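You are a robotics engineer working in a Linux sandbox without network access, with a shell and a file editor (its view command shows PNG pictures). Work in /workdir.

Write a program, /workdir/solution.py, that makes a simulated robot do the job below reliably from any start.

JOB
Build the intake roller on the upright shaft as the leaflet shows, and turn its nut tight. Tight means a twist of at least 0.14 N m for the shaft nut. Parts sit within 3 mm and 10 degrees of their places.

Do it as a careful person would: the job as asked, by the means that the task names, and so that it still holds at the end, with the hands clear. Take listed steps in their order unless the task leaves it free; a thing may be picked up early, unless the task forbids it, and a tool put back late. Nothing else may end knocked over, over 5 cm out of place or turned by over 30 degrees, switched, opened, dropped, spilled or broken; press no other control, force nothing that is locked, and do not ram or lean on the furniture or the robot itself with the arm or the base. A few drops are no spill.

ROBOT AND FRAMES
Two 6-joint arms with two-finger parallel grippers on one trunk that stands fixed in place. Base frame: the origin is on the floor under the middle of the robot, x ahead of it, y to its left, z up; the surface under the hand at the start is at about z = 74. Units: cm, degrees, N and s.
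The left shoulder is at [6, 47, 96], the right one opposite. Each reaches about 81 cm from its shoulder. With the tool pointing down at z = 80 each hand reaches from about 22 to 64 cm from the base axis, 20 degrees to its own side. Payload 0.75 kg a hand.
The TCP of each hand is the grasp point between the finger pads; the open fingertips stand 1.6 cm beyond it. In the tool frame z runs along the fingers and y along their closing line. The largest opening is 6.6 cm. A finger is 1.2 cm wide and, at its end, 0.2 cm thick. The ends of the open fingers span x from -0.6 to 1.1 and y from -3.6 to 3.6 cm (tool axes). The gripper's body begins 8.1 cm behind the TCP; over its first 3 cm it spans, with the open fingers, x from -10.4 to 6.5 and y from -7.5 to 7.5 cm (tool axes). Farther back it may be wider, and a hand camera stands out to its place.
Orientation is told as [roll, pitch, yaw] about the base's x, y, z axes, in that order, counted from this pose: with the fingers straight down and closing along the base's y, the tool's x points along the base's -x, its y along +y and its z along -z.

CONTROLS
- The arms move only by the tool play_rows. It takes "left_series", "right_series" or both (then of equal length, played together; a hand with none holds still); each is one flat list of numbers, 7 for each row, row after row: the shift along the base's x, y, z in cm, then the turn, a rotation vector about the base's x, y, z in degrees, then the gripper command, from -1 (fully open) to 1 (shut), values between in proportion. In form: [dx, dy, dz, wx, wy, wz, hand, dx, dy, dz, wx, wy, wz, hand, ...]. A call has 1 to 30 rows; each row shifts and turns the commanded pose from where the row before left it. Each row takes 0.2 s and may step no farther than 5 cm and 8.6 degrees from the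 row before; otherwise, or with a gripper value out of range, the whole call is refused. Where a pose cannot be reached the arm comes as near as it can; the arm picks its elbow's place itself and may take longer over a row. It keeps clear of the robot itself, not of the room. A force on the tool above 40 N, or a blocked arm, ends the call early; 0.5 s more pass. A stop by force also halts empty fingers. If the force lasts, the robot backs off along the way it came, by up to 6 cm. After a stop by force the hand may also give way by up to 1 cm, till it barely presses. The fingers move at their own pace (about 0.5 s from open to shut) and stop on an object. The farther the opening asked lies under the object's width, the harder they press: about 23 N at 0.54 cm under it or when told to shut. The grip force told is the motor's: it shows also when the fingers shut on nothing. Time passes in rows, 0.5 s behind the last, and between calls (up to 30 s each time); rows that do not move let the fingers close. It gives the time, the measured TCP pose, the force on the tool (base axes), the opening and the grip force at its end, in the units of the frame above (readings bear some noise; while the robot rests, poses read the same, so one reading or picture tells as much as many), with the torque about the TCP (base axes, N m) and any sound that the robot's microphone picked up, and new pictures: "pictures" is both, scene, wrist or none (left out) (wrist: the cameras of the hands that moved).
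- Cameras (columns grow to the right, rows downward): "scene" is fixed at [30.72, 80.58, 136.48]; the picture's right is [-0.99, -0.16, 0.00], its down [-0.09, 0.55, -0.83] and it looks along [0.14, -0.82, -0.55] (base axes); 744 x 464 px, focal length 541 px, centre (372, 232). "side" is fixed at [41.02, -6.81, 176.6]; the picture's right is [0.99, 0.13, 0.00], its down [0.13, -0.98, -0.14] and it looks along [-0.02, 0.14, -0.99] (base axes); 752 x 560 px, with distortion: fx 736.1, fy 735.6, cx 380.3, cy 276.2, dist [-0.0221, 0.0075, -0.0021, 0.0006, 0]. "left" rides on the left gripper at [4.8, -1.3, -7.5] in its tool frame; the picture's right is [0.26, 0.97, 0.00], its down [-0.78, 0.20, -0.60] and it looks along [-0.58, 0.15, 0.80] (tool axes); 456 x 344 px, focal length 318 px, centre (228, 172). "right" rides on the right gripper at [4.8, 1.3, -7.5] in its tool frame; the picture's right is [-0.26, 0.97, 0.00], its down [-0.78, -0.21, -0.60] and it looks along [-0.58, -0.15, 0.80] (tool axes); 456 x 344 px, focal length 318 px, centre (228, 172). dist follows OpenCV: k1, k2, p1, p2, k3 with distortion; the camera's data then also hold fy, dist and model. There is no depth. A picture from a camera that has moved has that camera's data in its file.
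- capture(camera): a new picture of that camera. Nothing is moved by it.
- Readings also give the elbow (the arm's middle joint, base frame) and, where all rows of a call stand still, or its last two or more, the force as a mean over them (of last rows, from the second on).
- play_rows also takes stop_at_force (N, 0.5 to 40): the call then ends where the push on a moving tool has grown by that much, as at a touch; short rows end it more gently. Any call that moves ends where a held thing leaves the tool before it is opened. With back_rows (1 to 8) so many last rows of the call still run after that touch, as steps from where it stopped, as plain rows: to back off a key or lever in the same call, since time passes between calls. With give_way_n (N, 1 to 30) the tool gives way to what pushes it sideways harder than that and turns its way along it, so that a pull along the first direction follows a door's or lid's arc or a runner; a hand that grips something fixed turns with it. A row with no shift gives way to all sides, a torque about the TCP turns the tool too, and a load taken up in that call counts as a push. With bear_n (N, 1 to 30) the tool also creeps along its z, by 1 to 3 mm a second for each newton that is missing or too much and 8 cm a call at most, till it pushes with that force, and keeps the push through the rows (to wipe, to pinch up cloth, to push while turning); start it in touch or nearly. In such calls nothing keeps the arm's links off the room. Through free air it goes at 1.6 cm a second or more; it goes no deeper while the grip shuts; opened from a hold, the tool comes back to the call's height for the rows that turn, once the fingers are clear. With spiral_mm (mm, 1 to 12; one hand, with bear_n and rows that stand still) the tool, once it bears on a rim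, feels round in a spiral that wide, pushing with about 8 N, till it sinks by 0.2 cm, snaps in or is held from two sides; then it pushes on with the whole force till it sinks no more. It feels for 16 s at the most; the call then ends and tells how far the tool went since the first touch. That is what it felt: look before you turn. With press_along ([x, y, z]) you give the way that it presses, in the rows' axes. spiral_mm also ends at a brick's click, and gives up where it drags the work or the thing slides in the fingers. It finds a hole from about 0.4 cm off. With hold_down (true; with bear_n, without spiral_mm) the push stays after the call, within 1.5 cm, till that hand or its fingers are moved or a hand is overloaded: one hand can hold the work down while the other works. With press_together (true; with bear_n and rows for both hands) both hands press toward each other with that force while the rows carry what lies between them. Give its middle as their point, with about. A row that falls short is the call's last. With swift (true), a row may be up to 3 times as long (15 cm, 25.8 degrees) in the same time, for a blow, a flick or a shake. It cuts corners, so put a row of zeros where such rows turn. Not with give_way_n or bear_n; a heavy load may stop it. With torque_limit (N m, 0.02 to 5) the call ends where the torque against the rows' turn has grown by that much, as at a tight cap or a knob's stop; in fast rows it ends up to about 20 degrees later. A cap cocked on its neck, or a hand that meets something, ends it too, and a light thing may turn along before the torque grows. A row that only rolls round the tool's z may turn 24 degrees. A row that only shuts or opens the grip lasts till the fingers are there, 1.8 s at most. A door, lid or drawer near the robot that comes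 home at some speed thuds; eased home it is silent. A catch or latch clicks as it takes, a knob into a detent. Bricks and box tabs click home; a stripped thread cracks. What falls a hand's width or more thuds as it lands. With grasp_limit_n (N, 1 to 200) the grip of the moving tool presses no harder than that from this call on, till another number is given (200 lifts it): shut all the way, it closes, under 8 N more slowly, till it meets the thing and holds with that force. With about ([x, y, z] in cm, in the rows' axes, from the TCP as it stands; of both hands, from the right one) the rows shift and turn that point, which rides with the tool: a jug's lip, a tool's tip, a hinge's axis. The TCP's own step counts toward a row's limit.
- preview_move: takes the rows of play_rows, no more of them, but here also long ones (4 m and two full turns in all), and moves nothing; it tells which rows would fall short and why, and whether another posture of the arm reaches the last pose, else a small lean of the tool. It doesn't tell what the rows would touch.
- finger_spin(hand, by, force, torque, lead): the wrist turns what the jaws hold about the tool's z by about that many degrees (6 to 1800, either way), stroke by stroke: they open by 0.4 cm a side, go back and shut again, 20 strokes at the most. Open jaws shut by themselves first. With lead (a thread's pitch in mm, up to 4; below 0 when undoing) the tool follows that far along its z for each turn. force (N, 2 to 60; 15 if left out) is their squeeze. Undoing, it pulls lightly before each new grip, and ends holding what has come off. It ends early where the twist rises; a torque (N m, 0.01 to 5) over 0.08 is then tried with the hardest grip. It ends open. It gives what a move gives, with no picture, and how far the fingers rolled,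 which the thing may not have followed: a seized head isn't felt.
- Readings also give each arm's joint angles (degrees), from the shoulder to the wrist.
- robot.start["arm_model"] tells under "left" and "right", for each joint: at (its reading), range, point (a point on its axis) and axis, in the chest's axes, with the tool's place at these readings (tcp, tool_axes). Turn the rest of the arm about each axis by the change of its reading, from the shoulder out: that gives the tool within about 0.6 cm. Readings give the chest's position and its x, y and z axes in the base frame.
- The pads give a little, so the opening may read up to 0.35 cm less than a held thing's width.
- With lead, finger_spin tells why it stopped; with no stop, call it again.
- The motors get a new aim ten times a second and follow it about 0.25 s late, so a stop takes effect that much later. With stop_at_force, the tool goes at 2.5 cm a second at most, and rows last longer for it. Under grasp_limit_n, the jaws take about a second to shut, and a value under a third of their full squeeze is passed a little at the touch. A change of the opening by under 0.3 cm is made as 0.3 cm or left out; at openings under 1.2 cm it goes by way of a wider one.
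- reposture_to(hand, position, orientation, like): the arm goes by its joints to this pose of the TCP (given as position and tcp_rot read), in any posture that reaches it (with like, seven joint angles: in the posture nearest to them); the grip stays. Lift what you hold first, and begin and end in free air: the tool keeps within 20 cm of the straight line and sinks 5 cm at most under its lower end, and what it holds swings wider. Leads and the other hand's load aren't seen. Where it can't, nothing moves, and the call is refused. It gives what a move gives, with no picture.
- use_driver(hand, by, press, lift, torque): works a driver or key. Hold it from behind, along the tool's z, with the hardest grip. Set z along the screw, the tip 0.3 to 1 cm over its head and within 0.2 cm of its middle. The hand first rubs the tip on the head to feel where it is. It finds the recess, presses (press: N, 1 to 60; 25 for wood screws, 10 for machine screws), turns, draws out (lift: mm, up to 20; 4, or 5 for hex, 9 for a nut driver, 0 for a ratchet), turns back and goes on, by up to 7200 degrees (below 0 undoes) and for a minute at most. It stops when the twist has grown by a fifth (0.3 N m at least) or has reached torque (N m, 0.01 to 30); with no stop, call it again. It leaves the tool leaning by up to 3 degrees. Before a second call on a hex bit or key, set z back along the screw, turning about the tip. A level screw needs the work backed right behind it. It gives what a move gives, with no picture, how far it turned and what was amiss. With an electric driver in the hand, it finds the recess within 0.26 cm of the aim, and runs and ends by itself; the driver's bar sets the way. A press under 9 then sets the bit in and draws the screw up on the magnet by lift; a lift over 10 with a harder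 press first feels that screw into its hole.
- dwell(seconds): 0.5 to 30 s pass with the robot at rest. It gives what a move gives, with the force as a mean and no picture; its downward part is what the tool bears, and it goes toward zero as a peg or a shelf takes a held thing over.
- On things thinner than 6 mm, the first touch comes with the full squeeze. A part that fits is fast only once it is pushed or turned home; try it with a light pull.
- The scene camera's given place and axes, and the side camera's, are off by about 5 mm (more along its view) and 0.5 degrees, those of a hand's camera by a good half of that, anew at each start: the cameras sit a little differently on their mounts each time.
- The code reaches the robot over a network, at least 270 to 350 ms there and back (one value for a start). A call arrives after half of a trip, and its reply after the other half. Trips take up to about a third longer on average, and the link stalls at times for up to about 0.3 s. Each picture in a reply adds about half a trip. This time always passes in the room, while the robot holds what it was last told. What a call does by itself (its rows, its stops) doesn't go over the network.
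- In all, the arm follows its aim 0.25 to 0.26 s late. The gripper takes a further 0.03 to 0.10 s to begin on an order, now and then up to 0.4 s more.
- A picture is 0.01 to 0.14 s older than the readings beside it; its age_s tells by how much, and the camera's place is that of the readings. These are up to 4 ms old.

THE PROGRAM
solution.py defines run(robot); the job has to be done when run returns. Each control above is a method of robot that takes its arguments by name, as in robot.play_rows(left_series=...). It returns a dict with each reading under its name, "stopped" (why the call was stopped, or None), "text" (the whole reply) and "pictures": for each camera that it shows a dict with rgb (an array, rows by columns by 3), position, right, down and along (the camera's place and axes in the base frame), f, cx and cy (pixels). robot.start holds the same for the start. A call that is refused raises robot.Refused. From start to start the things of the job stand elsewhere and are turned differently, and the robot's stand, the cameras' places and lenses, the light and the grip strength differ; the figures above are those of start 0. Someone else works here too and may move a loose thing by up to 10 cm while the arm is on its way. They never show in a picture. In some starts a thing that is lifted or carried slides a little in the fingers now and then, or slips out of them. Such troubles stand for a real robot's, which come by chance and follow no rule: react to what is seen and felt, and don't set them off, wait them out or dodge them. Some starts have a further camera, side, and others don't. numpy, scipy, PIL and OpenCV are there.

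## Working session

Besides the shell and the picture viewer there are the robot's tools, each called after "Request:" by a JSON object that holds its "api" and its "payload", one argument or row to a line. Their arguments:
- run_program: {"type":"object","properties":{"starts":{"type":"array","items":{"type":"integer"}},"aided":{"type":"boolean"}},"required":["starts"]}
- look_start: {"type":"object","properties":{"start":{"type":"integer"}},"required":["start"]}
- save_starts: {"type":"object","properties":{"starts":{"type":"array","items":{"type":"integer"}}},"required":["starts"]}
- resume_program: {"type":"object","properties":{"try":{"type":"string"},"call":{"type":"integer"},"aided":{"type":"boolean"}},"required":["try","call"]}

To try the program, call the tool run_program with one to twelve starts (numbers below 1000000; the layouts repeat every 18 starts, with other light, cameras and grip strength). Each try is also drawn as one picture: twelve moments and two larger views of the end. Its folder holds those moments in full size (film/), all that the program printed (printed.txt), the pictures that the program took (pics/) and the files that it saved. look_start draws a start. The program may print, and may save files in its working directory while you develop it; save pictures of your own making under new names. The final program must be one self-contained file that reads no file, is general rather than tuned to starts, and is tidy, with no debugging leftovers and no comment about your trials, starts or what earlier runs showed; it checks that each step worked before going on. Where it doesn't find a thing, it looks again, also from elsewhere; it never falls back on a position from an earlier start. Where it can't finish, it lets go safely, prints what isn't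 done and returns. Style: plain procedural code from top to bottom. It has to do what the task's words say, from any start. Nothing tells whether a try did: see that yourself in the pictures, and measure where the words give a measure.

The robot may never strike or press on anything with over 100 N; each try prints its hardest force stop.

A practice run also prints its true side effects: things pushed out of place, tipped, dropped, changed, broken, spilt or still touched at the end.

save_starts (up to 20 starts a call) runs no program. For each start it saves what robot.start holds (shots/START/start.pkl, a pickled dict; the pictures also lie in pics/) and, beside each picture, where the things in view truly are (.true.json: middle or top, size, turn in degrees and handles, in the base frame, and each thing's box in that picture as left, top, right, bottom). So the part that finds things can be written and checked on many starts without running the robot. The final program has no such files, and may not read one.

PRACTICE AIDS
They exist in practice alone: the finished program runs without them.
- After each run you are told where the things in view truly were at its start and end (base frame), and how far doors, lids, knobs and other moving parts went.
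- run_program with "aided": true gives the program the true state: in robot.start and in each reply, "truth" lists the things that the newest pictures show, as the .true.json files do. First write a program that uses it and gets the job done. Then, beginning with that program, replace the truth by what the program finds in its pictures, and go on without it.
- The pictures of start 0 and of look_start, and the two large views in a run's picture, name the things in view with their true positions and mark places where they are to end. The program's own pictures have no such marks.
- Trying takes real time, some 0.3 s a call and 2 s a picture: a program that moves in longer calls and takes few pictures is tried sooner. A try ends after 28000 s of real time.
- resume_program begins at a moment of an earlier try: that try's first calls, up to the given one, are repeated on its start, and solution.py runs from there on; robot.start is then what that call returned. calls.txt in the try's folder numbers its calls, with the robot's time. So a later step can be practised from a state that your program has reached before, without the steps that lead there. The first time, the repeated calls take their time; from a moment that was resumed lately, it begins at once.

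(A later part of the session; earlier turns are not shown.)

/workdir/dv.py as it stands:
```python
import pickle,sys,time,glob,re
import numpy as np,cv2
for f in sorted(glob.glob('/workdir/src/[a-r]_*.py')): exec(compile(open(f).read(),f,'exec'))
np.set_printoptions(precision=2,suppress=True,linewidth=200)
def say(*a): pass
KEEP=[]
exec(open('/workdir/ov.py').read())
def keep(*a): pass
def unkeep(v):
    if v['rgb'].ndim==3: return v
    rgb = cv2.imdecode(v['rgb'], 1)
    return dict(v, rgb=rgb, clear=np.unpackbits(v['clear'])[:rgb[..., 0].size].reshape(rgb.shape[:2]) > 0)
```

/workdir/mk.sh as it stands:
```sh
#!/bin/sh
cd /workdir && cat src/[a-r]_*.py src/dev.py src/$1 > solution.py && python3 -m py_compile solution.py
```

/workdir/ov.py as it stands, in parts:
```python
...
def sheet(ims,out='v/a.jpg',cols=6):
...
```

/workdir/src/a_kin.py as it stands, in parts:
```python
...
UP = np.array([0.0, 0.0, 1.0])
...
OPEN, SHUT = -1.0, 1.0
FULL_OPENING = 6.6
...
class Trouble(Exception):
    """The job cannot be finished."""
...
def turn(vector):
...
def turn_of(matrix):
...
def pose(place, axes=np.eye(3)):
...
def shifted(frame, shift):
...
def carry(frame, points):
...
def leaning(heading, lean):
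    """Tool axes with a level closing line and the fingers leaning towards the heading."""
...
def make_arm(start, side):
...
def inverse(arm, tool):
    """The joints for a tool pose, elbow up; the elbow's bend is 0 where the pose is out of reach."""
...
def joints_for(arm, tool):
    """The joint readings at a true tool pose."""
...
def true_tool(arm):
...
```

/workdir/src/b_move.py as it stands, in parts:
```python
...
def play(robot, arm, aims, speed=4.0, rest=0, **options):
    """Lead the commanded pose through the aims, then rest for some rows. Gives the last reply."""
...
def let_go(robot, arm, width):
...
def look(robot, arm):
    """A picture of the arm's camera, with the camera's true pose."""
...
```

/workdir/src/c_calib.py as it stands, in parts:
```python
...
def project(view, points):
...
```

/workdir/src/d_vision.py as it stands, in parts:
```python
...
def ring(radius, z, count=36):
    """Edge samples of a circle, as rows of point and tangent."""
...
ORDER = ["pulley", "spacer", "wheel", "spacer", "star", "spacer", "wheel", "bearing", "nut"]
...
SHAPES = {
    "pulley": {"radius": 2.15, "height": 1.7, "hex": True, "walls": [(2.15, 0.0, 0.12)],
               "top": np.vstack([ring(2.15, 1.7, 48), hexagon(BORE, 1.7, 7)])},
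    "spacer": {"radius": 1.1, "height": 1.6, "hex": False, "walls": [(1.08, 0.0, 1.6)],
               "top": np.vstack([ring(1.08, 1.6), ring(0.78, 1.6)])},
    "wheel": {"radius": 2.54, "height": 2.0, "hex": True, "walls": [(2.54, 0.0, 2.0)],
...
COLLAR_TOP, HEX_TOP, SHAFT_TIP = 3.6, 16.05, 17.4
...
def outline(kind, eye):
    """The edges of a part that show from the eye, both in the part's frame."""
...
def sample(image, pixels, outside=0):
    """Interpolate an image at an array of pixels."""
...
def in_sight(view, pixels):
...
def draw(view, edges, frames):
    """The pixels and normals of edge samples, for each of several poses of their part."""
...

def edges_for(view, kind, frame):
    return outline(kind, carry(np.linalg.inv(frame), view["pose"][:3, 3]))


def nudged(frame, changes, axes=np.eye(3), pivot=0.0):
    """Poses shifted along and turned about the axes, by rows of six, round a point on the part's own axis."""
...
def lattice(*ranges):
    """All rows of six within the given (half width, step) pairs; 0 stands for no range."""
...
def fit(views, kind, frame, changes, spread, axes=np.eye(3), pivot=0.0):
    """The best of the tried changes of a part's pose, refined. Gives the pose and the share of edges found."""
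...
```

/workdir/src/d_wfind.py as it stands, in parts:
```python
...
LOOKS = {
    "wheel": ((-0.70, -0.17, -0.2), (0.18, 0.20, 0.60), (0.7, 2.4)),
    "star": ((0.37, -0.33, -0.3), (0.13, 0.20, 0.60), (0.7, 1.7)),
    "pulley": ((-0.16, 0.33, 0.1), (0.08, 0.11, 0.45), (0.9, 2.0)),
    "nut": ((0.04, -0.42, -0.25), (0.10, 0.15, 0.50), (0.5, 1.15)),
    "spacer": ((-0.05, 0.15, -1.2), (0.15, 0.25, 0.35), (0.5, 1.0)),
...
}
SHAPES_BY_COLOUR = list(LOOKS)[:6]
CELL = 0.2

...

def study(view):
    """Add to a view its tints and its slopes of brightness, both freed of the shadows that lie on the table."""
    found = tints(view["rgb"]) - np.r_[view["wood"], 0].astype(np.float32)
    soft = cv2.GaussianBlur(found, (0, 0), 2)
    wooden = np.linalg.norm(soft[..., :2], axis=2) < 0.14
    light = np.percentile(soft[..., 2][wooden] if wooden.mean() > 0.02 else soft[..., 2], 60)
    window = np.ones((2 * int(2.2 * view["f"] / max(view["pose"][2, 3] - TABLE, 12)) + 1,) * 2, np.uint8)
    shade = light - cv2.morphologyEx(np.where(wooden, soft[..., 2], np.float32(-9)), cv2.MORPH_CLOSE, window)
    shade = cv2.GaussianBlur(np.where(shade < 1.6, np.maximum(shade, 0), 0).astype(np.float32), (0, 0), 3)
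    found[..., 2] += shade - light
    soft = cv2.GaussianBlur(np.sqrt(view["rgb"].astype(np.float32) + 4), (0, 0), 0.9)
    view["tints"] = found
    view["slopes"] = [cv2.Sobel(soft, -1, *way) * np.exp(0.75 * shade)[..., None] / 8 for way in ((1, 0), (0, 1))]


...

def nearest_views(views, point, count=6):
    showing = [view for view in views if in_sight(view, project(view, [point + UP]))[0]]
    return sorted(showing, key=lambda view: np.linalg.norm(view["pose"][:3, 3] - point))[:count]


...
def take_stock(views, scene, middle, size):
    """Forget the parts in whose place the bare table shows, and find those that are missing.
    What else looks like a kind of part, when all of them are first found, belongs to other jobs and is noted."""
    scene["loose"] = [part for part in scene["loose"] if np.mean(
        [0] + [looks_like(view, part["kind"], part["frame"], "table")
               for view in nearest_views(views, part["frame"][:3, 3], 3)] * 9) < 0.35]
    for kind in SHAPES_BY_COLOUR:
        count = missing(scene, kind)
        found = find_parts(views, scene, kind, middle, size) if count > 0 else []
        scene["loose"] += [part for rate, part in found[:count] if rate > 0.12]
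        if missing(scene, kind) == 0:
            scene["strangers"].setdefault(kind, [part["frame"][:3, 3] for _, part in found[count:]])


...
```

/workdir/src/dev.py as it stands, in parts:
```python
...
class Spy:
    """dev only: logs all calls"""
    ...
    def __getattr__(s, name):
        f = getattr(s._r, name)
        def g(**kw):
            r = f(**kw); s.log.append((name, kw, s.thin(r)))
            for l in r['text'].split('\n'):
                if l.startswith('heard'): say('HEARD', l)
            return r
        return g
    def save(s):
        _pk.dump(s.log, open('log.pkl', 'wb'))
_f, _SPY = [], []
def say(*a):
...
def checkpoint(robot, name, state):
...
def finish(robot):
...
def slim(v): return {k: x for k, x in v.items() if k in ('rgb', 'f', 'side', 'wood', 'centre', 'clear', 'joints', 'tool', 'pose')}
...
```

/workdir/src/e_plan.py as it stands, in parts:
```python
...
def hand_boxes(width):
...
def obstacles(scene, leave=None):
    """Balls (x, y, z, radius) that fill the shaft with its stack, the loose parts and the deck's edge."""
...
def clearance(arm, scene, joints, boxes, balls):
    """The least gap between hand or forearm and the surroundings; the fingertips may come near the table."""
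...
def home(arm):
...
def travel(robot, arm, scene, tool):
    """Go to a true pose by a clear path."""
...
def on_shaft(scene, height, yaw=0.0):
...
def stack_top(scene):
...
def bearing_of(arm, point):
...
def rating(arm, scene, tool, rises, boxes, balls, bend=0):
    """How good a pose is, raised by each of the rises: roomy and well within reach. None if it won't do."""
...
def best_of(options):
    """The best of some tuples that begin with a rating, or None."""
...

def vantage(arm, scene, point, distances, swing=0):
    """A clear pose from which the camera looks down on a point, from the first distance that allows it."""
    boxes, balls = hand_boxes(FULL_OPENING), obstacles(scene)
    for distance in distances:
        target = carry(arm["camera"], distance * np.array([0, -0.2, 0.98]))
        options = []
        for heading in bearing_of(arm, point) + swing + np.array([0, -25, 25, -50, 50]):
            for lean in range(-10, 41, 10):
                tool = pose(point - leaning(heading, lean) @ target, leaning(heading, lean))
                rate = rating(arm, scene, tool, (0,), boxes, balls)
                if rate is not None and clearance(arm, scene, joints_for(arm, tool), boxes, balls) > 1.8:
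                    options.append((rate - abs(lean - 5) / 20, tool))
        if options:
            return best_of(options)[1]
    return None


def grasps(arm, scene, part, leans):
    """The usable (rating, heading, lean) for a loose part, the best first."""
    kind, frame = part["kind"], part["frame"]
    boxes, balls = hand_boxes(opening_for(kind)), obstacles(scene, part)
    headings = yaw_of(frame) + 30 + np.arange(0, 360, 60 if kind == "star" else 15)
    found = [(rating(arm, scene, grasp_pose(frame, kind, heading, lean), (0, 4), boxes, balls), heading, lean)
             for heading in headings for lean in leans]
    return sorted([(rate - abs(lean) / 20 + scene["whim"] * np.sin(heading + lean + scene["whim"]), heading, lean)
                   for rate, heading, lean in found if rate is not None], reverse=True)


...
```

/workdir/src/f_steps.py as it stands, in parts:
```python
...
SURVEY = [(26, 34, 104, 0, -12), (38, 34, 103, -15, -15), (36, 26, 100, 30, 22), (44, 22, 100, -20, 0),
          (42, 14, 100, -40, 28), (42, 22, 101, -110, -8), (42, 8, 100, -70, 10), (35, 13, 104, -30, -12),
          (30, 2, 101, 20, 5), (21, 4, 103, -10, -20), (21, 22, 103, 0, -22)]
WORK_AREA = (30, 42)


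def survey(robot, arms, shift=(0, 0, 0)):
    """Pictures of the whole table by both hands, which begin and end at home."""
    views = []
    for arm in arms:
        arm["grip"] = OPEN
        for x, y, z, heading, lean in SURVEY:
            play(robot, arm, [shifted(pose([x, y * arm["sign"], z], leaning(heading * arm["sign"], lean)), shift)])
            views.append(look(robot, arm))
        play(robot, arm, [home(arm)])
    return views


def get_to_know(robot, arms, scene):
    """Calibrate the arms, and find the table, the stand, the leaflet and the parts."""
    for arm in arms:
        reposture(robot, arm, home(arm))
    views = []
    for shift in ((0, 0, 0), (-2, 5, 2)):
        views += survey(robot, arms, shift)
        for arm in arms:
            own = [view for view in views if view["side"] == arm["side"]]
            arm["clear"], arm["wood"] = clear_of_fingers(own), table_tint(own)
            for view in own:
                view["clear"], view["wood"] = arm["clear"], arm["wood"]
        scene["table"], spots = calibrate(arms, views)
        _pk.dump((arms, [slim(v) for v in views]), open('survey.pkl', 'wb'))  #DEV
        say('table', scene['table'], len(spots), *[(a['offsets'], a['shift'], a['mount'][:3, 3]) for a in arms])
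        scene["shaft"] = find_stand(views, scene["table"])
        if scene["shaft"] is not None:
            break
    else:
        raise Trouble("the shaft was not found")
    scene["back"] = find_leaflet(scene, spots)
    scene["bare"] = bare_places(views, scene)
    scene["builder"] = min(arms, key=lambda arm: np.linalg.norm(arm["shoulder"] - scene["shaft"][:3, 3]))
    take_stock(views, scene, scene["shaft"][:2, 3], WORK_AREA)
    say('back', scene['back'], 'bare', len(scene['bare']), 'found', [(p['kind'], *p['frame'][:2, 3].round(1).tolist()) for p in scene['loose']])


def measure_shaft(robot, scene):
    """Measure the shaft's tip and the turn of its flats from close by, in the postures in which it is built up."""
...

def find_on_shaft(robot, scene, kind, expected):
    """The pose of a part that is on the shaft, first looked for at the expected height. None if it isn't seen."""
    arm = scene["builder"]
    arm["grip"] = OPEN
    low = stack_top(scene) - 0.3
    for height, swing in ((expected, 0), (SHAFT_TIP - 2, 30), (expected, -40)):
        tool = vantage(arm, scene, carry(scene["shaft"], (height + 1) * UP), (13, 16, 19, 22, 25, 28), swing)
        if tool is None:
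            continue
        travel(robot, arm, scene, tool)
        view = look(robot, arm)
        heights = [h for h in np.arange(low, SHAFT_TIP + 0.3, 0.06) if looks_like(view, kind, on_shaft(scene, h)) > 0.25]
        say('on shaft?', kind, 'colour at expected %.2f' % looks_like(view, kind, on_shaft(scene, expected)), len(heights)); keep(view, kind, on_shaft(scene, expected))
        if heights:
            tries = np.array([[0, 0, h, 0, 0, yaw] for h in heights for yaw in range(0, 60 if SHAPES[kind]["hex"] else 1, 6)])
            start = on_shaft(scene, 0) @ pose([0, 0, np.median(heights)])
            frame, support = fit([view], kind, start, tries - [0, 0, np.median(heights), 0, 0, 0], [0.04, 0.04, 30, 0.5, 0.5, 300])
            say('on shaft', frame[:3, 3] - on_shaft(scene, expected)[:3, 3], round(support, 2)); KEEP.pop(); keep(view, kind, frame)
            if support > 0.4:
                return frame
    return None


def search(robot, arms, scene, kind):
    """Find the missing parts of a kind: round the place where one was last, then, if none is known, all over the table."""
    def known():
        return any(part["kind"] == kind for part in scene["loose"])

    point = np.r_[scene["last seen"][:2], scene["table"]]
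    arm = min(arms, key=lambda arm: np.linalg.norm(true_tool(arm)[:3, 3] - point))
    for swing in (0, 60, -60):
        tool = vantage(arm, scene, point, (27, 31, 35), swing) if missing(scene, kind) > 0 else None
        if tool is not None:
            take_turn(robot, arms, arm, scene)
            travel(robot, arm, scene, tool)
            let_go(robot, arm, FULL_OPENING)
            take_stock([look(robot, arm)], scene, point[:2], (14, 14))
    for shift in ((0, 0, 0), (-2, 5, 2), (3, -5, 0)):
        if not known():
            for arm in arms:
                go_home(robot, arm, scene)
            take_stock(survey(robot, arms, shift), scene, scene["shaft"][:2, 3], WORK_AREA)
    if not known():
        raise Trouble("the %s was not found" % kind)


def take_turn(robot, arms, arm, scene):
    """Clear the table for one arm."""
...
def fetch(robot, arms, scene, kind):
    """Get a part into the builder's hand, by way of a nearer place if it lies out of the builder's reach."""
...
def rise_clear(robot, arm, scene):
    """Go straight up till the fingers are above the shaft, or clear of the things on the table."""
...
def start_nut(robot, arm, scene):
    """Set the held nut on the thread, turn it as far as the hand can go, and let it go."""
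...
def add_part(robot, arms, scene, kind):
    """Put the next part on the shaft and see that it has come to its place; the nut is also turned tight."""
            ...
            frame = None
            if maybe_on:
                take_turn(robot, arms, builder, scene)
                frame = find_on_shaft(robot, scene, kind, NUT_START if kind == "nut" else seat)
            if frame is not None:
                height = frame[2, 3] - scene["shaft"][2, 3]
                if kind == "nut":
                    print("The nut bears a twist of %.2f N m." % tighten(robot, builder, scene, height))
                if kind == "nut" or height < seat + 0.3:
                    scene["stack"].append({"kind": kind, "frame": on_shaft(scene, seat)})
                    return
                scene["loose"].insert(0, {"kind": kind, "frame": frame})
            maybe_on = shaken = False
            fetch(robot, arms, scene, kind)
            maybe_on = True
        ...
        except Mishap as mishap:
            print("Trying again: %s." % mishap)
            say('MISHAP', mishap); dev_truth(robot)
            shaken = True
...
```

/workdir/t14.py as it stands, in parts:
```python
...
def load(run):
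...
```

```bash
cd /workdir && python3 - <<'E'
import re
p='src/d_vision.py'; s=open(p).read()
s=s.replace('''def edges_for(view, kind, frame):
    return outline(kind, carry(np.linalg.inv(frame), view["pose"][:3, 3]))
''','''def past_shaft(view, points):
    """Which points the shaft does not hide, in a view that knows where it stands."""
    if "shaft" not in view:
        return np.ones(len(points), bool)
    eye = view["pose"][:3, 3]
    share = (view["shaft"][2] + HEX_TOP - points[:, 2]) / np.maximum(eye[2] - points[:, 2], 1)
    sights = points[:, None] + np.linspace(0.1, 1, 10)[:, None] * (share[:, None] * (eye - points))[:, None]
    return (np.linalg.norm((sights - view["shaft"])[..., :2], axis=2).min(axis=1) > 0.7) | (share < 0)


def edges_for(view, kind, frame):
    edges = outline(kind, carry(np.linalg.inv(frame), view["pose"][:3, 3]))
    return edges[past_shaft(view, carry(frame, edges[:, :3]))]
''')
open(p,'w').write(s)
p='src/d_wfind.py'; s=open(p).read()
s=s.replace('''SHAPES_BY_COLOUR = list(LOOKS)[:6]
''','''# From close by, a ring on each part's top has one plain colour: its tint, the spread and the ring's radius.
MARKS = {
    "wheel": ((-0.70, -0.18, -0.35), (0.18, 0.20, 0.60), 2.36),
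    "star": ((0.38, -0.35, -0.55), (0.13, 0.20, 0.60), 0.95),
    "pulley": ((-0.16, 0.33, 0.0), (0.10, 0.13, 0.45), 1.6),
    "nut": ((0.05, -0.45, -0.27), (0.10, 0.15, 0.50), 0.85),
    "spacer": ((-0.12, 0.27, -1.45), (0.15, 0.22, 0.50), 0.93),
    "bearing": ((0.50, 0.24, -1.0), (0.25, 0.20, 0.55), 1.06),
}
''')
s=s.replace('for kind in SHAPES_BY_COLOUR:','for kind in MARKS:')
s=s.replace('''def study(view):
    """Add to a view its tints and its slopes of brightness, both freed of the shadows that lie on the table."""''','''def study(view, deepest=1.6):
    """Add to a view its tints and its slopes of brightness, both freed of the table's shadows up to some depth."""''')
s=s.replace("np.where(shade < 1.6,","np.where(shade < deepest,")
s=s.replace('''def nearest_views(''','''def marked(view, kind, frames):
    """For each pose, from 0 to 1: how much the ring on the part's top has its colour where it is in sight."""
    tint, spread, radius = MARKS[kind]
    points = ring(radius, SHAPES[kind]["height"], 24)[:, :3] @ frames[:, :3, :3].transpose(0, 2, 1) + frames[:, None, :3, 3]
    pixels = project(view, points)
    seen = in_sight(view, pixels) & past_shaft(view, points.reshape(-1, 3)).reshape(len(frames), -1)
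    like = np.exp(-0.5 * (((sample(view["tints"], pixels) - tint) / spread) ** 2).sum(axis=2))
    return (like * seen).sum(axis=1) / np.maximum(seen.sum(axis=1), 8)


def fit_threaded(view, kind, scene):
    """The pose of a part that is on the shaft above the stack, and a rating of it from 0 to 1."""
    heights = np.arange(stack_top(scene) - 0.3, SHAFT_TIP + 0.1, 0.06)
    colours = marked(view, kind, np.array([on_shaft(scene, height) for height in heights]))
    best = None, 0.0
    for first in range(0, len(heights), 12):
        some = heights[first:first + 12][colours[first:first + 12] > 0.25]
        if len(some):
            tries = [[0, 0, h - some.mean(), 0, 0, yaw] for h in some for yaw in range(0, 60 if SHAPES[kind]["hex"] else 1, 6)]
            frame, support = fit([view], kind, on_shaft(scene, some.mean()), np.array(tries), [0.04, 0.04, 30, 0.5, 0.5, 300])
            best = max(best, (frame, support * np.sqrt(marked(view, kind, frame[None])[0])), key=lambda b: b[1])
    return best


def nearest_views(''')
open(p,'w').write(s)
E
cat > t22.py <<'E'
exec(open('dv.py').read())
idx=pickle.load(open('onshaft_idx.pkl','rb'))
pos={};neg={}
last=None
for d,k,kind,ck,mis in idx:
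    if mis: continue
    if d!=last:
        keep_=pickle.load(open(d+'/keep.pkl','rb')); last=d; seen=set()
        arms,scene=pickle.load(open(d+'/ck_0.pkl','rb'))
    if k>=len(keep_) or keep_[k][1]!=kind or ORDER[ck]!=kind: continue
    if d.endswith(('64','68','69','71')) and ck>=3 and (ck in seen or ck>3): continue
    seen.add(ck)
    v=unkeep(keep_[k][0]); v['shaft']=scene['shaft'][:3,3]; study(v,0)
    scene['stack']=[{'kind':x} for x in ORDER[:ck]]
    F,r=fit_threaded(v,kind,scene)
    pos.setdefault((ck,kind),[]).append((r,F[2,3]-scene['shaft'][2,3]-stack_top(scene) if F is not None else -9))
    if r<0.55: print('low',d,k,kind,round(r,2))
    if ck<8:
        scene['stack']=[{'kind':x} for x in ORDER[:ck+1]]
        F,r=fit_threaded(v,ORDER[ck+1],scene); neg.setdefault((ck+1,ORDER[ck+1]),[]).append(r)
for key in sorted(pos):
    r=np.array(pos[key]); print(key,len(r),'min',r.min(0),'med',np.median(r,0),'max',r.max(0),'NEG',np.sort(neg.get(key,[0]))[-3:])
E
time python3 t22.py
```

```text
low runs/022_start46 47 star 0.46
low runs/022_start55 52 star 0.55
low runs/026_start56 50 star 0.53
low runs/026_start60 13 pulley 0.52
low runs/026_start60 56 star 0.55
low runs/026_start61 13 pulley 0.4
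low runs/026_start61 21 spacer 0.18
low runs/026_start61 23 spacer 0.46
low runs/026_start62 43 spacer 0.54
low runs/026_start71 15 pulley 0.44
low runs/026_start71 24 spacer 0.48
low runs/026_start71 41 spacer 0.47
(0, 'pulley') 16 min [ 0.4  -0.22] med [ 0.67 -0.11] max [0.93 0.01] NEG [0]
(1, 'spacer') 21 min [ 0.18 -0.21] med [ 0.65 -0.12] max [0.76 0.11] NEG [0. 0. 0.]
(2, 'wheel') 17 min [ 0.61 -0.22] med [ 0.67 -0.15] max [0.82 0.01] NEG [0. 0. 0.]
(3, 'spacer') 20 min [ 0.47 -0.24] med [ 0.63 -0.13] max [ 0.76 -0.01] NEG [0. 0. 0.]
(4, 'star') 13 min [ 0.46 -0.21] med [ 0.58 -0.11] max [ 0.67 -0.06] NEG [0. 0. 0.]
(5, 'spacer') 26 min [ 0.63 -0.28] med [ 0.71 -0.19] max [ 0.81 -0.06] NEG [0. 0. 0.]
(6, 'wheel') 6 min [ 0.59 -0.22] med [ 0.71 -0.19] max [ 0.79 -0.16] NEG [0. 0. 0.]
(7, 'bearing') 4 min [ 0.61 -0.17] med [ 0.68 -0.14] max [ 0.73 -0.13] NEG [0. 0. 0.]
(8, 'nut') 5 min [0.77 0.68] med [0.88 0.73] max [0.89 0.76] NEG [0. 0. 0.]
real	0m6.027s
user	0m6.078s
sys	0m0.120s
```

```bash
cd /workdir && python3 - <<'E'
exec(open('dv.py').read())
ims=[]
for s,k in ((61,13),(61,21),(61,22),(71,15),(71,24),(71,41)):
    v,kind,F=pickle.load(open('runs/026_start%d/keep.pkl'%s,'rb'))[k]; v=unkeep(v)
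    im=v['rgb'][:,:,::-1].copy(); px,_=draw(v,edges_for(v,kind,F),F[None])
    for u in px[0]: cv2.circle(im,tuple(np.round(u).astype(int)),0,(255,0,255),-1)
    im[~v['clear']]//=2
    ims.append(im)
sheet(ims,cols=3)
E
grep -n "^shaft\|nut lean" runs/026_start{61,71}/dbg.txt | cut -c1-200
```

```text
runs/026_start61/dbg.txt:28:shaft [-0.01 -0.1   0.17] [36.2  -1.77 74.17] -31.136426395344873 0.6907216494845361
runs/026_start61/dbg.txt:35:nut lean [(9, -5), (9, -10), (9, -15), (9, -20), (9, -25), (9, -30), (9, -35), (9, -40)]
runs/026_start71/dbg.txt:28:shaft [-0.16  0.03  0.15] [45.78 -7.04 74.53] 29.849425629422967 0.6393989983305509
runs/026_start71/dbg.txt:35:nut lean [(9, -5), (9, -10), (9, -15), (9, -20), (9, -25), (9, -30), (9, -35), (9, -40)]
```

View /workdir/v/a.jpg

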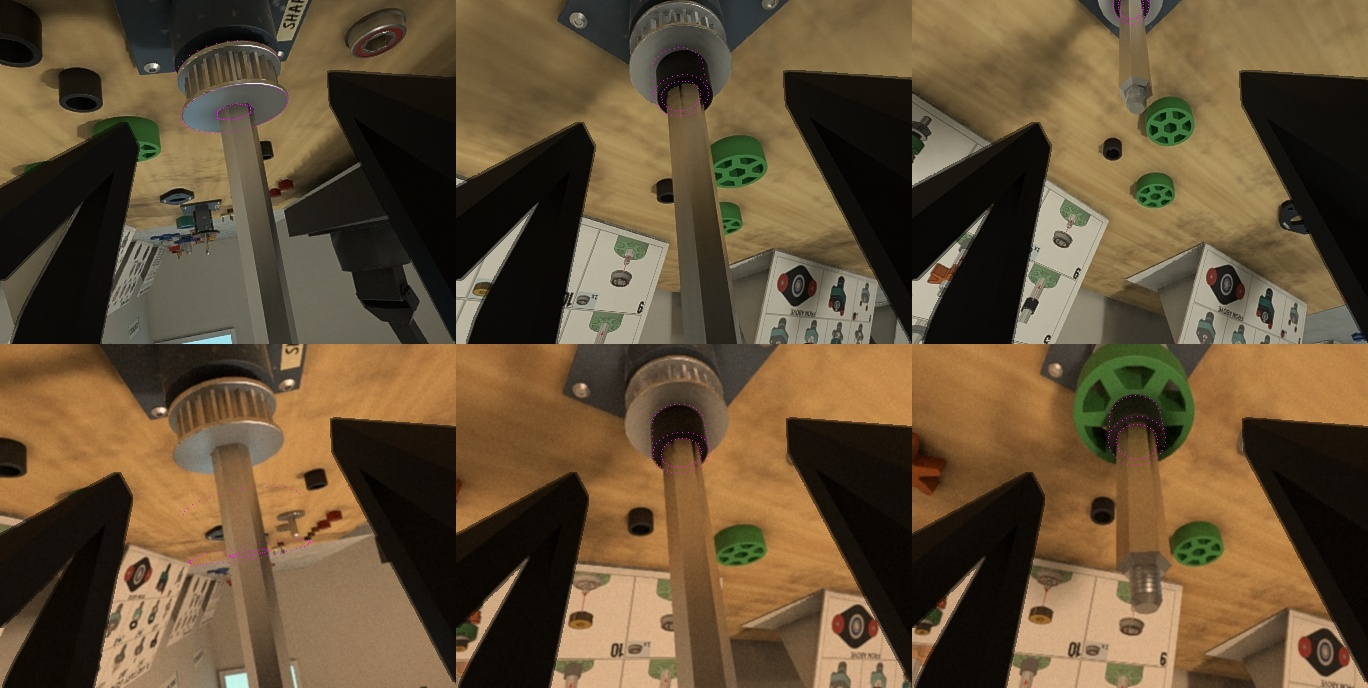

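```bash
cd /workdir && python3 - <<'E'
p='src/d_wfind.py'; s=open(p).read()
a=s.index('def fit_threaded'); b=s.index('def nearest_views')
s=s[:a]+'''def rated_fit(views, kind, frame, changes, spread, pivot=0.0):
    """The fitted pose of a part, and from 0 to 1 how well both its edges and its colour agree with the pictures."""
    frame, support = fit(views, kind, frame, changes, spread, pivot=pivot)
    return frame, support * np.sqrt(np.mean([marked(view, kind, frame[None]) for view in views]))


def fit_threaded(view, kind, scene):
    """The pose of a part that is on the shaft above the stack, and its rating."""
    found = [(None, 0.0)]
    tries = lattice((0.12, 0.06), (0.12, 0.06), (0.36, 0.06), 0, 0, (30, 7.5) if SHAPES[kind]["hex"] else 0)
    for height in np.arange(stack_top(scene), SHAFT_TIP + 0.2, 0.6):
        frame = on_shaft(scene, height)
        if marked(view, kind, nudged(frame, lattice((0.1, 0.1), (0.1, 0.1), (0.3, 0.1), 0, 0, 0))).max() > 0.3:
            found.append(rated_fit([view], kind, frame, tries, [0.08, 0.08, 30, 0.5, 0.5, 300]))
    return max(found, key=lambda f: f[1])


'''+s[b:]
open(p,'w').write(s)

p='src/e_plan.py'; s=open(p).read()
a=s.index('def vantage'); b=s.index('def grasps')
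s=s[:a]+'''def vantage(arm, scene, point, distances, swing=0):
    """A clear pose from which the camera looks down on a point, from the first of the distances if that goes well."""
    boxes, balls = hand_boxes(FULL_OPENING), obstacles(scene)
    options = [(-99, None)]
    for distance in distances:
        target = carry(arm["camera"], distance * np.array([0, -0.2, 0.98]))
        for heading in bearing_of(arm, point) + swing + np.array([0, -25, 25, -50, 50]):
            for lean in range(-10, 41, 10):
                tool = pose(point - leaning(heading, lean) @ target, leaning(heading, lean))
                rate = rating(arm, scene, tool, (0,), boxes, balls)
                if rate is not None and clearance(arm, scene, joints_for(arm, tool), boxes, balls) > 1.8:
                    options.append((rate - abs(lean - 5) / 12 - abs(distance - distances[0]) / 5, tool))
    return best_of(options)[1]


'''+s[b:]
open(p,'w').write(s)

p='src/f_steps.py'; s=open(p).read()
s=s.replace('''            play(robot, arm, [shifted(pose([x, y * arm["sign"], z], leaning(heading * arm["sign"], lean)), shift)])
            views.append(look(robot, arm))
''','''            place = np.add((x, y, z), shift) * [1, arm["sign"], 1]
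            play(robot, arm, [pose(place, leaning(heading * arm["sign"], lean))])
            views.append(look(robot, arm))
''')
s=s.replace("for shift in ((0, 0, 0), (-2, 5, 2), (3, -5, 0)):","for shift in SURVEY_SHIFTS:").replace("for shift in ((0, 0, 0), (-2, 5, 2)):","for shift in SURVEY_SHIFTS:")
s=s.replace("WORK_AREA = (30, 42)","SURVEY_SHIFTS = [(0, 0, 0), (-2, 6, 3)]\nWORK_AREA = (30, 42)")
s=s.replace("def survey(robot, arms, shift=(0, 0, 0)):","def survey(robot, arms, shift):")
a=s.index('def find_on_shaft'); b=s.index('def search')
s=s[:a]+'''def find_on_shaft(robot, scene, kind, expected):
    """The pose of a part that is on the shaft, first looked for at the expected height. None if it isn't seen."""
    arm = scene["builder"]
    arm["grip"] = OPEN
    for height, swing in ((expected, 0), (SHAFT_TIP - 1, 40), (expected, -40)):
        tool = vantage(arm, scene, carry(scene["shaft"], (height + 1) * UP), (13, 16, 19, 22, 25, 28), swing)
        if tool is None:
            continue
        travel(robot, arm, scene, tool)
        view = dict(look(robot, arm), shaft=scene["shaft"][:3, 3])
        study(view, 0)
        frame, rate = fit_threaded(view, kind, scene)
        say('on shaft?', kind, 'rate %.2f' % rate, None if frame is None else frame[:3, 3] - on_shaft(scene, expected)[:3, 3]); keep(view, kind, on_shaft(scene, expected) if frame is None else frame)
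        if rate > 0.4:
            return frame
    return None


'''+s[b:]
open(p,'w').write(s)
E
python3 t22.py; python3 - <<'E'
exec(open('/workdir/dv.py').read())
arms,scene=pickle.load(open('/workdir/runs/026_start56/ck_0.pkl','rb'))
arm=arms[0]
for shift in [(0,0,0),(-2,6,3)]:
    last=home(arm); out=[]
    for x,y,z,h,l in SURVEY:
        T=pose(np.add((x,y,z),shift),leaning(h,l)); 
        m=min(inverse(arm,pose(last[:3,3]*(1-t)+T[:3,3]*t,turn(t*turn_of(T[:3,:3]@last[:3,:3].T))@last[:3,:3]))[2] for t in np.linspace(0,1,9)); last=T
        out.append(round(m))
    print(shift,out)
log=pickle.load(open('/workdir/runs/026_start60/log.pkl','rb'))
for n,kw,r in log:
    if n=='capture':
        print([t for t in r['truth'] if 'bearing' in t['name']][:1]); break
E
```

```text
low runs/022_start55 52 star 0.54
low runs/026_start60 13 pulley 0.53
low runs/026_start60 48 spacer 0.38
low runs/026_start71 15 pulley 0.47
low runs/026_start71 41 spacer 0.49
(0, 'pulley') 16 min [ 0.47 -0.23] med [ 0.68 -0.12] max [ 0.92 -0.01] NEG [0]
(1, 'spacer') 21 min [ 0.61 -0.2 ] med [ 0.69 -0.15] max [0.79 0.02] NEG [0.   0.   0.01]
(2, 'wheel') 17 min [ 0.61 -0.23] med [ 0.68 -0.17] max [ 0.82 -0.05] NEG [0. 0. 0.]
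(3, 'spacer') 20 min [ 0.38 -0.23] med [ 0.63 -0.12] max [0.81 0.54] NEG [0. 0. 0.]
(4, 'star') 13 min [ 0.54 -0.14] med [ 0.63 -0.06] max [0.71 0.01] NEG [0. 0. 0.]
(5, 'spacer') 26 min [ 0.64 -0.31] med [ 0.74 -0.2 ] max [ 0.82 -0.09] NEG [0. 0. 0.]
(6, 'wheel') 6 min [ 0.62 -0.23] med [ 0.74 -0.22] max [ 0.79 -0.18] NEG [0. 0. 0.]
(7, 'bearing') 4 min [ 0.6  -0.17] med [ 0.68 -0.15] max [ 0.73 -0.13] NEG [0. 0. 0.]
(8, 'nut') 5 min [0.81 0.68] med [0.88 0.73] max [0.9  0.77] NEG [0. 0. 0.]
(0, 0, 0) [100, 76, 76, 64, 64, 65, 49, 45, 42, 42, 47]
(-2, 6, 3) [101, 80, 80, 73, 73, 74, 63, 59, 59, 60, 63]
[{'name': 'roller bearing', 'centre': [45.8, -1.9, 90.7], 'size': [3.2, 3.2, 0.9], 'yaw': 13.0, 'tilt': 16, 'foot_top_z': [89.6, 91.7]}]
```

```bash
cd /workdir && python3 - <<'E'
p='src/d_wfind.py'; s=open(p).read()
s=s.replace('''    """The pose of a part that is on the shaft above the stack, and its rating."""''','''    """The pose of a part that is on the shaft, and its rating; in doubt it has come down on the stack."""''')
s=s.replace('''    return max(found, key=lambda f: f[1])


def nearest''','''    return max(found, key=lambda f: f[1] and f[1] * (1.3 if is_seated(scene, f[0]) else 1))


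def nearest''')
s=s.replace('''def fit_threaded(''','''def is_seated(scene, frame):
    return frame[2, 3] < scene["shaft"][2, 3] + stack_top(scene) + 0.2 and frame[2, 2] > 0.99


def fit_threaded(''')
open(p,'w').write(s)
p='src/f_steps.py'; s=open(p).read()
s=s.replace('if kind == "nut" or height < seat + 0.3:','if kind == "nut" or is_seated(scene, frame):')
s=s.replace('''        if rate > 0.4:
            return frame
    return None
''','''        if rate > 0.4 and (kind == "nut" or is_seated(scene, frame)):
            return frame
        best = max(best, (rate, frame), key=lambda b: b[0])
    return best[1]
''').replace('''    arm["grip"] = OPEN
    for height, swing in ((expected, 0)''','''    arm["grip"], best = OPEN, (0.45, None)
    for height, swing in ((expected, 0)''')
open(p,'w').write(s)

p='src/dev.py'; s=open(p).read()
s=s.replace('''        def g(**kw):
            r = f(**kw);''','''        def g(**kw):
            fake = name == 'play_rows' and s.inject(kw)
            r = f(**kw)
            if fake and not r['stopped']: r = dict(r, stopped='dev drop')
            pass;''')
s=s.replace('''    def save(s):''','''    drop_in = None
    def inject(s, kw):
        if s.drop_in is None: return False
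        for arm in s.arms:
            key = arm['side'] + '_series'
            if key in kw and arm['load'] is not None:
                rows = np.reshape(kw[key], (-1, 7))
                if s.drop_in >= len(rows):
                    s.drop_in -= len(rows); return False
                rows = np.vstack([rows, [0, 0, 0, 0, 0, 0, 1]])[:s.drop_in + 2]
                rows[s.drop_in:, 6] = max(1 - 2 * (arm['width'] + 0.9) / 6.6, -1)
                kw[key] = np.vstack([rows, [0, 0, 0, 0, 0, 0, 1]])[-30:].ravel().tolist()
                say('INJECT', arm['load']['kind'], true_tool(arm)[:3, 3], s.drop_in); s.drop_in = None
                return True
        return False
    def save(s):''')
s+='''NAMES = {'belt pulley': 'pulley', 'black spacer': 'spacer', 'green intake wheel': 'wheel', 'orange star wheel': 'star', 'roller bearing': 'bearing', 'shaft nut': 'nut'}
def dev_odd(robot, scene):
    """the true parts that are neither standing on the table nor seated"""
    seen = {}
    for cam in ('scene',):
        for t in robot.capture(camera=cam).get('truth', []):
            if t['name'] in NAMES: seen[tuple(t['centre'])] = t
    odd = []
    for c, t in seen.items():
        k = NAMES[t['name']]; low = c[2] - SHAPES[k]['height'] / 2 - 74
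        on = np.hypot(*(np.array(c) - scene['shaft'][:3, 3])[:2]) < 0.8
        if t['tilt'] > 4 and abs(t['tilt'] - 180) > 4 or t['tilt'] > 90 and k in ('bearing', 'nut') or (low > 0.25 and not on) or (on and low > stack_top(scene) + 0.3 and k != 'nut'): odd.append(t)
    return odd, list(seen.values())
'''
open(p,'w').write(s)
E
cat > src/t_drop.py <<'E'
class Skip(Exception): pass
_S = {}
def dev_truth(robot):
    arms, scene = _S['arms'], _S['scene']
    robot.dwell(seconds=2)
    odd, every = dev_odd(robot, scene)
    new = [t for t in odd if not any(np.linalg.norm(np.array(t['centre']) - c) < 1 for c in _S['old'])]
    moved = [(t['name'], t['centre'], t['tilt']) for t in every if not any(np.linalg.norm(np.array(t['centre']) - c) < 0.3 for c in _S['was'])]
    say('LANDED', 'odd' if new else 'fine', moved, 'shaft', scene['shaft'][:2, 3], 'stack', stack_top(scene))
    if not new: return
    for arm in arms:
        let_go(robot, arm, 5); rise_clear(robot, arm, scene)
    for t in new:
        _S['old'].append(np.array(t['centre'])); kind = NAMES[t['name']]
        point = np.array(t['centre']) + [0.3, -0.2, 0]
        scene['loose'].append({'kind': kind, 'frame': pose(point + [0, 0, 1])})
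        arm = min(arms, key=lambda a: np.linalg.norm(a['shoulder'] - point)); arm['grip'] = OPEN
        take_turn(robot, arms, arm, scene)
        views = []
        for dist in ((27, 31, 35), (15, 18, 21, 24)):
            for swing in (0, 60, -60):
                tool = vantage(arm, scene, point, dist, swing)
                if tool is not None:
                    travel(robot, arm, scene, tool); views.append(slim(look(robot, arm)))
        _pk.dump((t, kind, views, dict(scene, builder=None)), open('odd_%d.pkl' % len(_S['old']), 'wb'))
        scene['loose'][-1]['kind'] = kind; _S['junk'].append(scene['loose'].pop())
    if any(np.hypot(*(np.array(t['centre']) - scene['shaft'][:3, 3])[:2]) < 3.5 for t in new): raise Trouble('blocked')
    raise Skip()
def run(robot):
    robot = Spy(robot)  #DEV
    arms = [make_arm(robot.start, side) for side in ("left", "right")]
    scene = {"loose": [], "stack": [], "strangers": {}, "whim": 0.0}
    robot.arms = arms; _S.update(arms=arms, scene=scene, old=[], junk=[])
    rng = np.random.default_rng(int(abs(robot.start['left_position'][0]) * 1000))
    try:
        get_to_know(robot, arms, scene)
        scene["last seen"] = scene["shaft"][:3, 3]
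        measure_shaft(robot, scene)
        for k, kind in enumerate(list(ORDER)):
            checkpoint(robot, str(k), (arms, scene))  #DEV
            _S['was'] = [np.array(t['centre']) for t in dev_odd(robot, scene)[1]]
            robot.drop_in = int(rng.integers(1, 22))
            try:
                if kind == 'nut':
                    try: fetch(robot, arms, scene, kind); start_nut(robot, scene['builder'], scene)
                    except Mishap: dev_truth(robot)
                else: add_part(robot, arms, scene, kind)
            except Skip:
                ORDER.remove(kind)
                for j in _S['junk']: scene['strangers'].setdefault(j['kind'], []).append(j['frame'][:3, 3] * [1, 1, 0] + [0, 0, scene['table']])
    except (Trouble, Mishap) as trouble:
        print("Not done:", trouble)
    finally:
        finish(robot)
E
sed -i 's/print("Trying again: %s." % mishap)/print("Trying again: %s." % mishap) if QUIET is None else None/' src/f_steps.py; sed -i 's/^_f, _SPY = \[\], \[\]/_f, _SPY = [], []\nQUIET = True/' src/dev.py
./mk.sh t_drop.py && python3 -c "import solution" && python3 t22.py | tail -9
```

```text
(0, 'pulley') 16 min [ 0.47 -0.23] med [ 0.68 -0.12] max [ 0.92 -0.01] NEG [0]
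(1, 'spacer') 21 min [ 0.61 -0.2 ] med [ 0.69 -0.15] max [0.79 0.02] NEG [0.   0.   0.01]
(2, 'wheel') 17 min [ 0.61 -0.23] med [ 0.68 -0.17] max [ 0.82 -0.05] NEG [0. 0. 0.]
(3, 'spacer') 20 min [ 0.38 -0.23] med [ 0.63 -0.12] max [0.81 0.54] NEG [0. 0. 0.]
(4, 'star') 13 min [ 0.54 -0.14] med [ 0.63 -0.06] max [0.71 0.01] NEG [0. 0. 0.]
(5, 'spacer') 26 min [ 0.64 -0.31] med [ 0.74 -0.2 ] max [ 0.82 -0.09] NEG [0. 0. 0.]
(6, 'wheel') 6 min [ 0.62 -0.23] med [ 0.74 -0.22] max [ 0.79 -0.18] NEG [0. 0. 0.]
(7, 'bearing') 4 min [ 0.6  -0.17] med [ 0.68 -0.15] max [ 0.73 -0.13] NEG [0. 0. 0.]
(8, 'nut') 5 min [0.81 0.68] med [0.88 0.73] max [0.9  0.77] NEG [0. 0. 0.]
```

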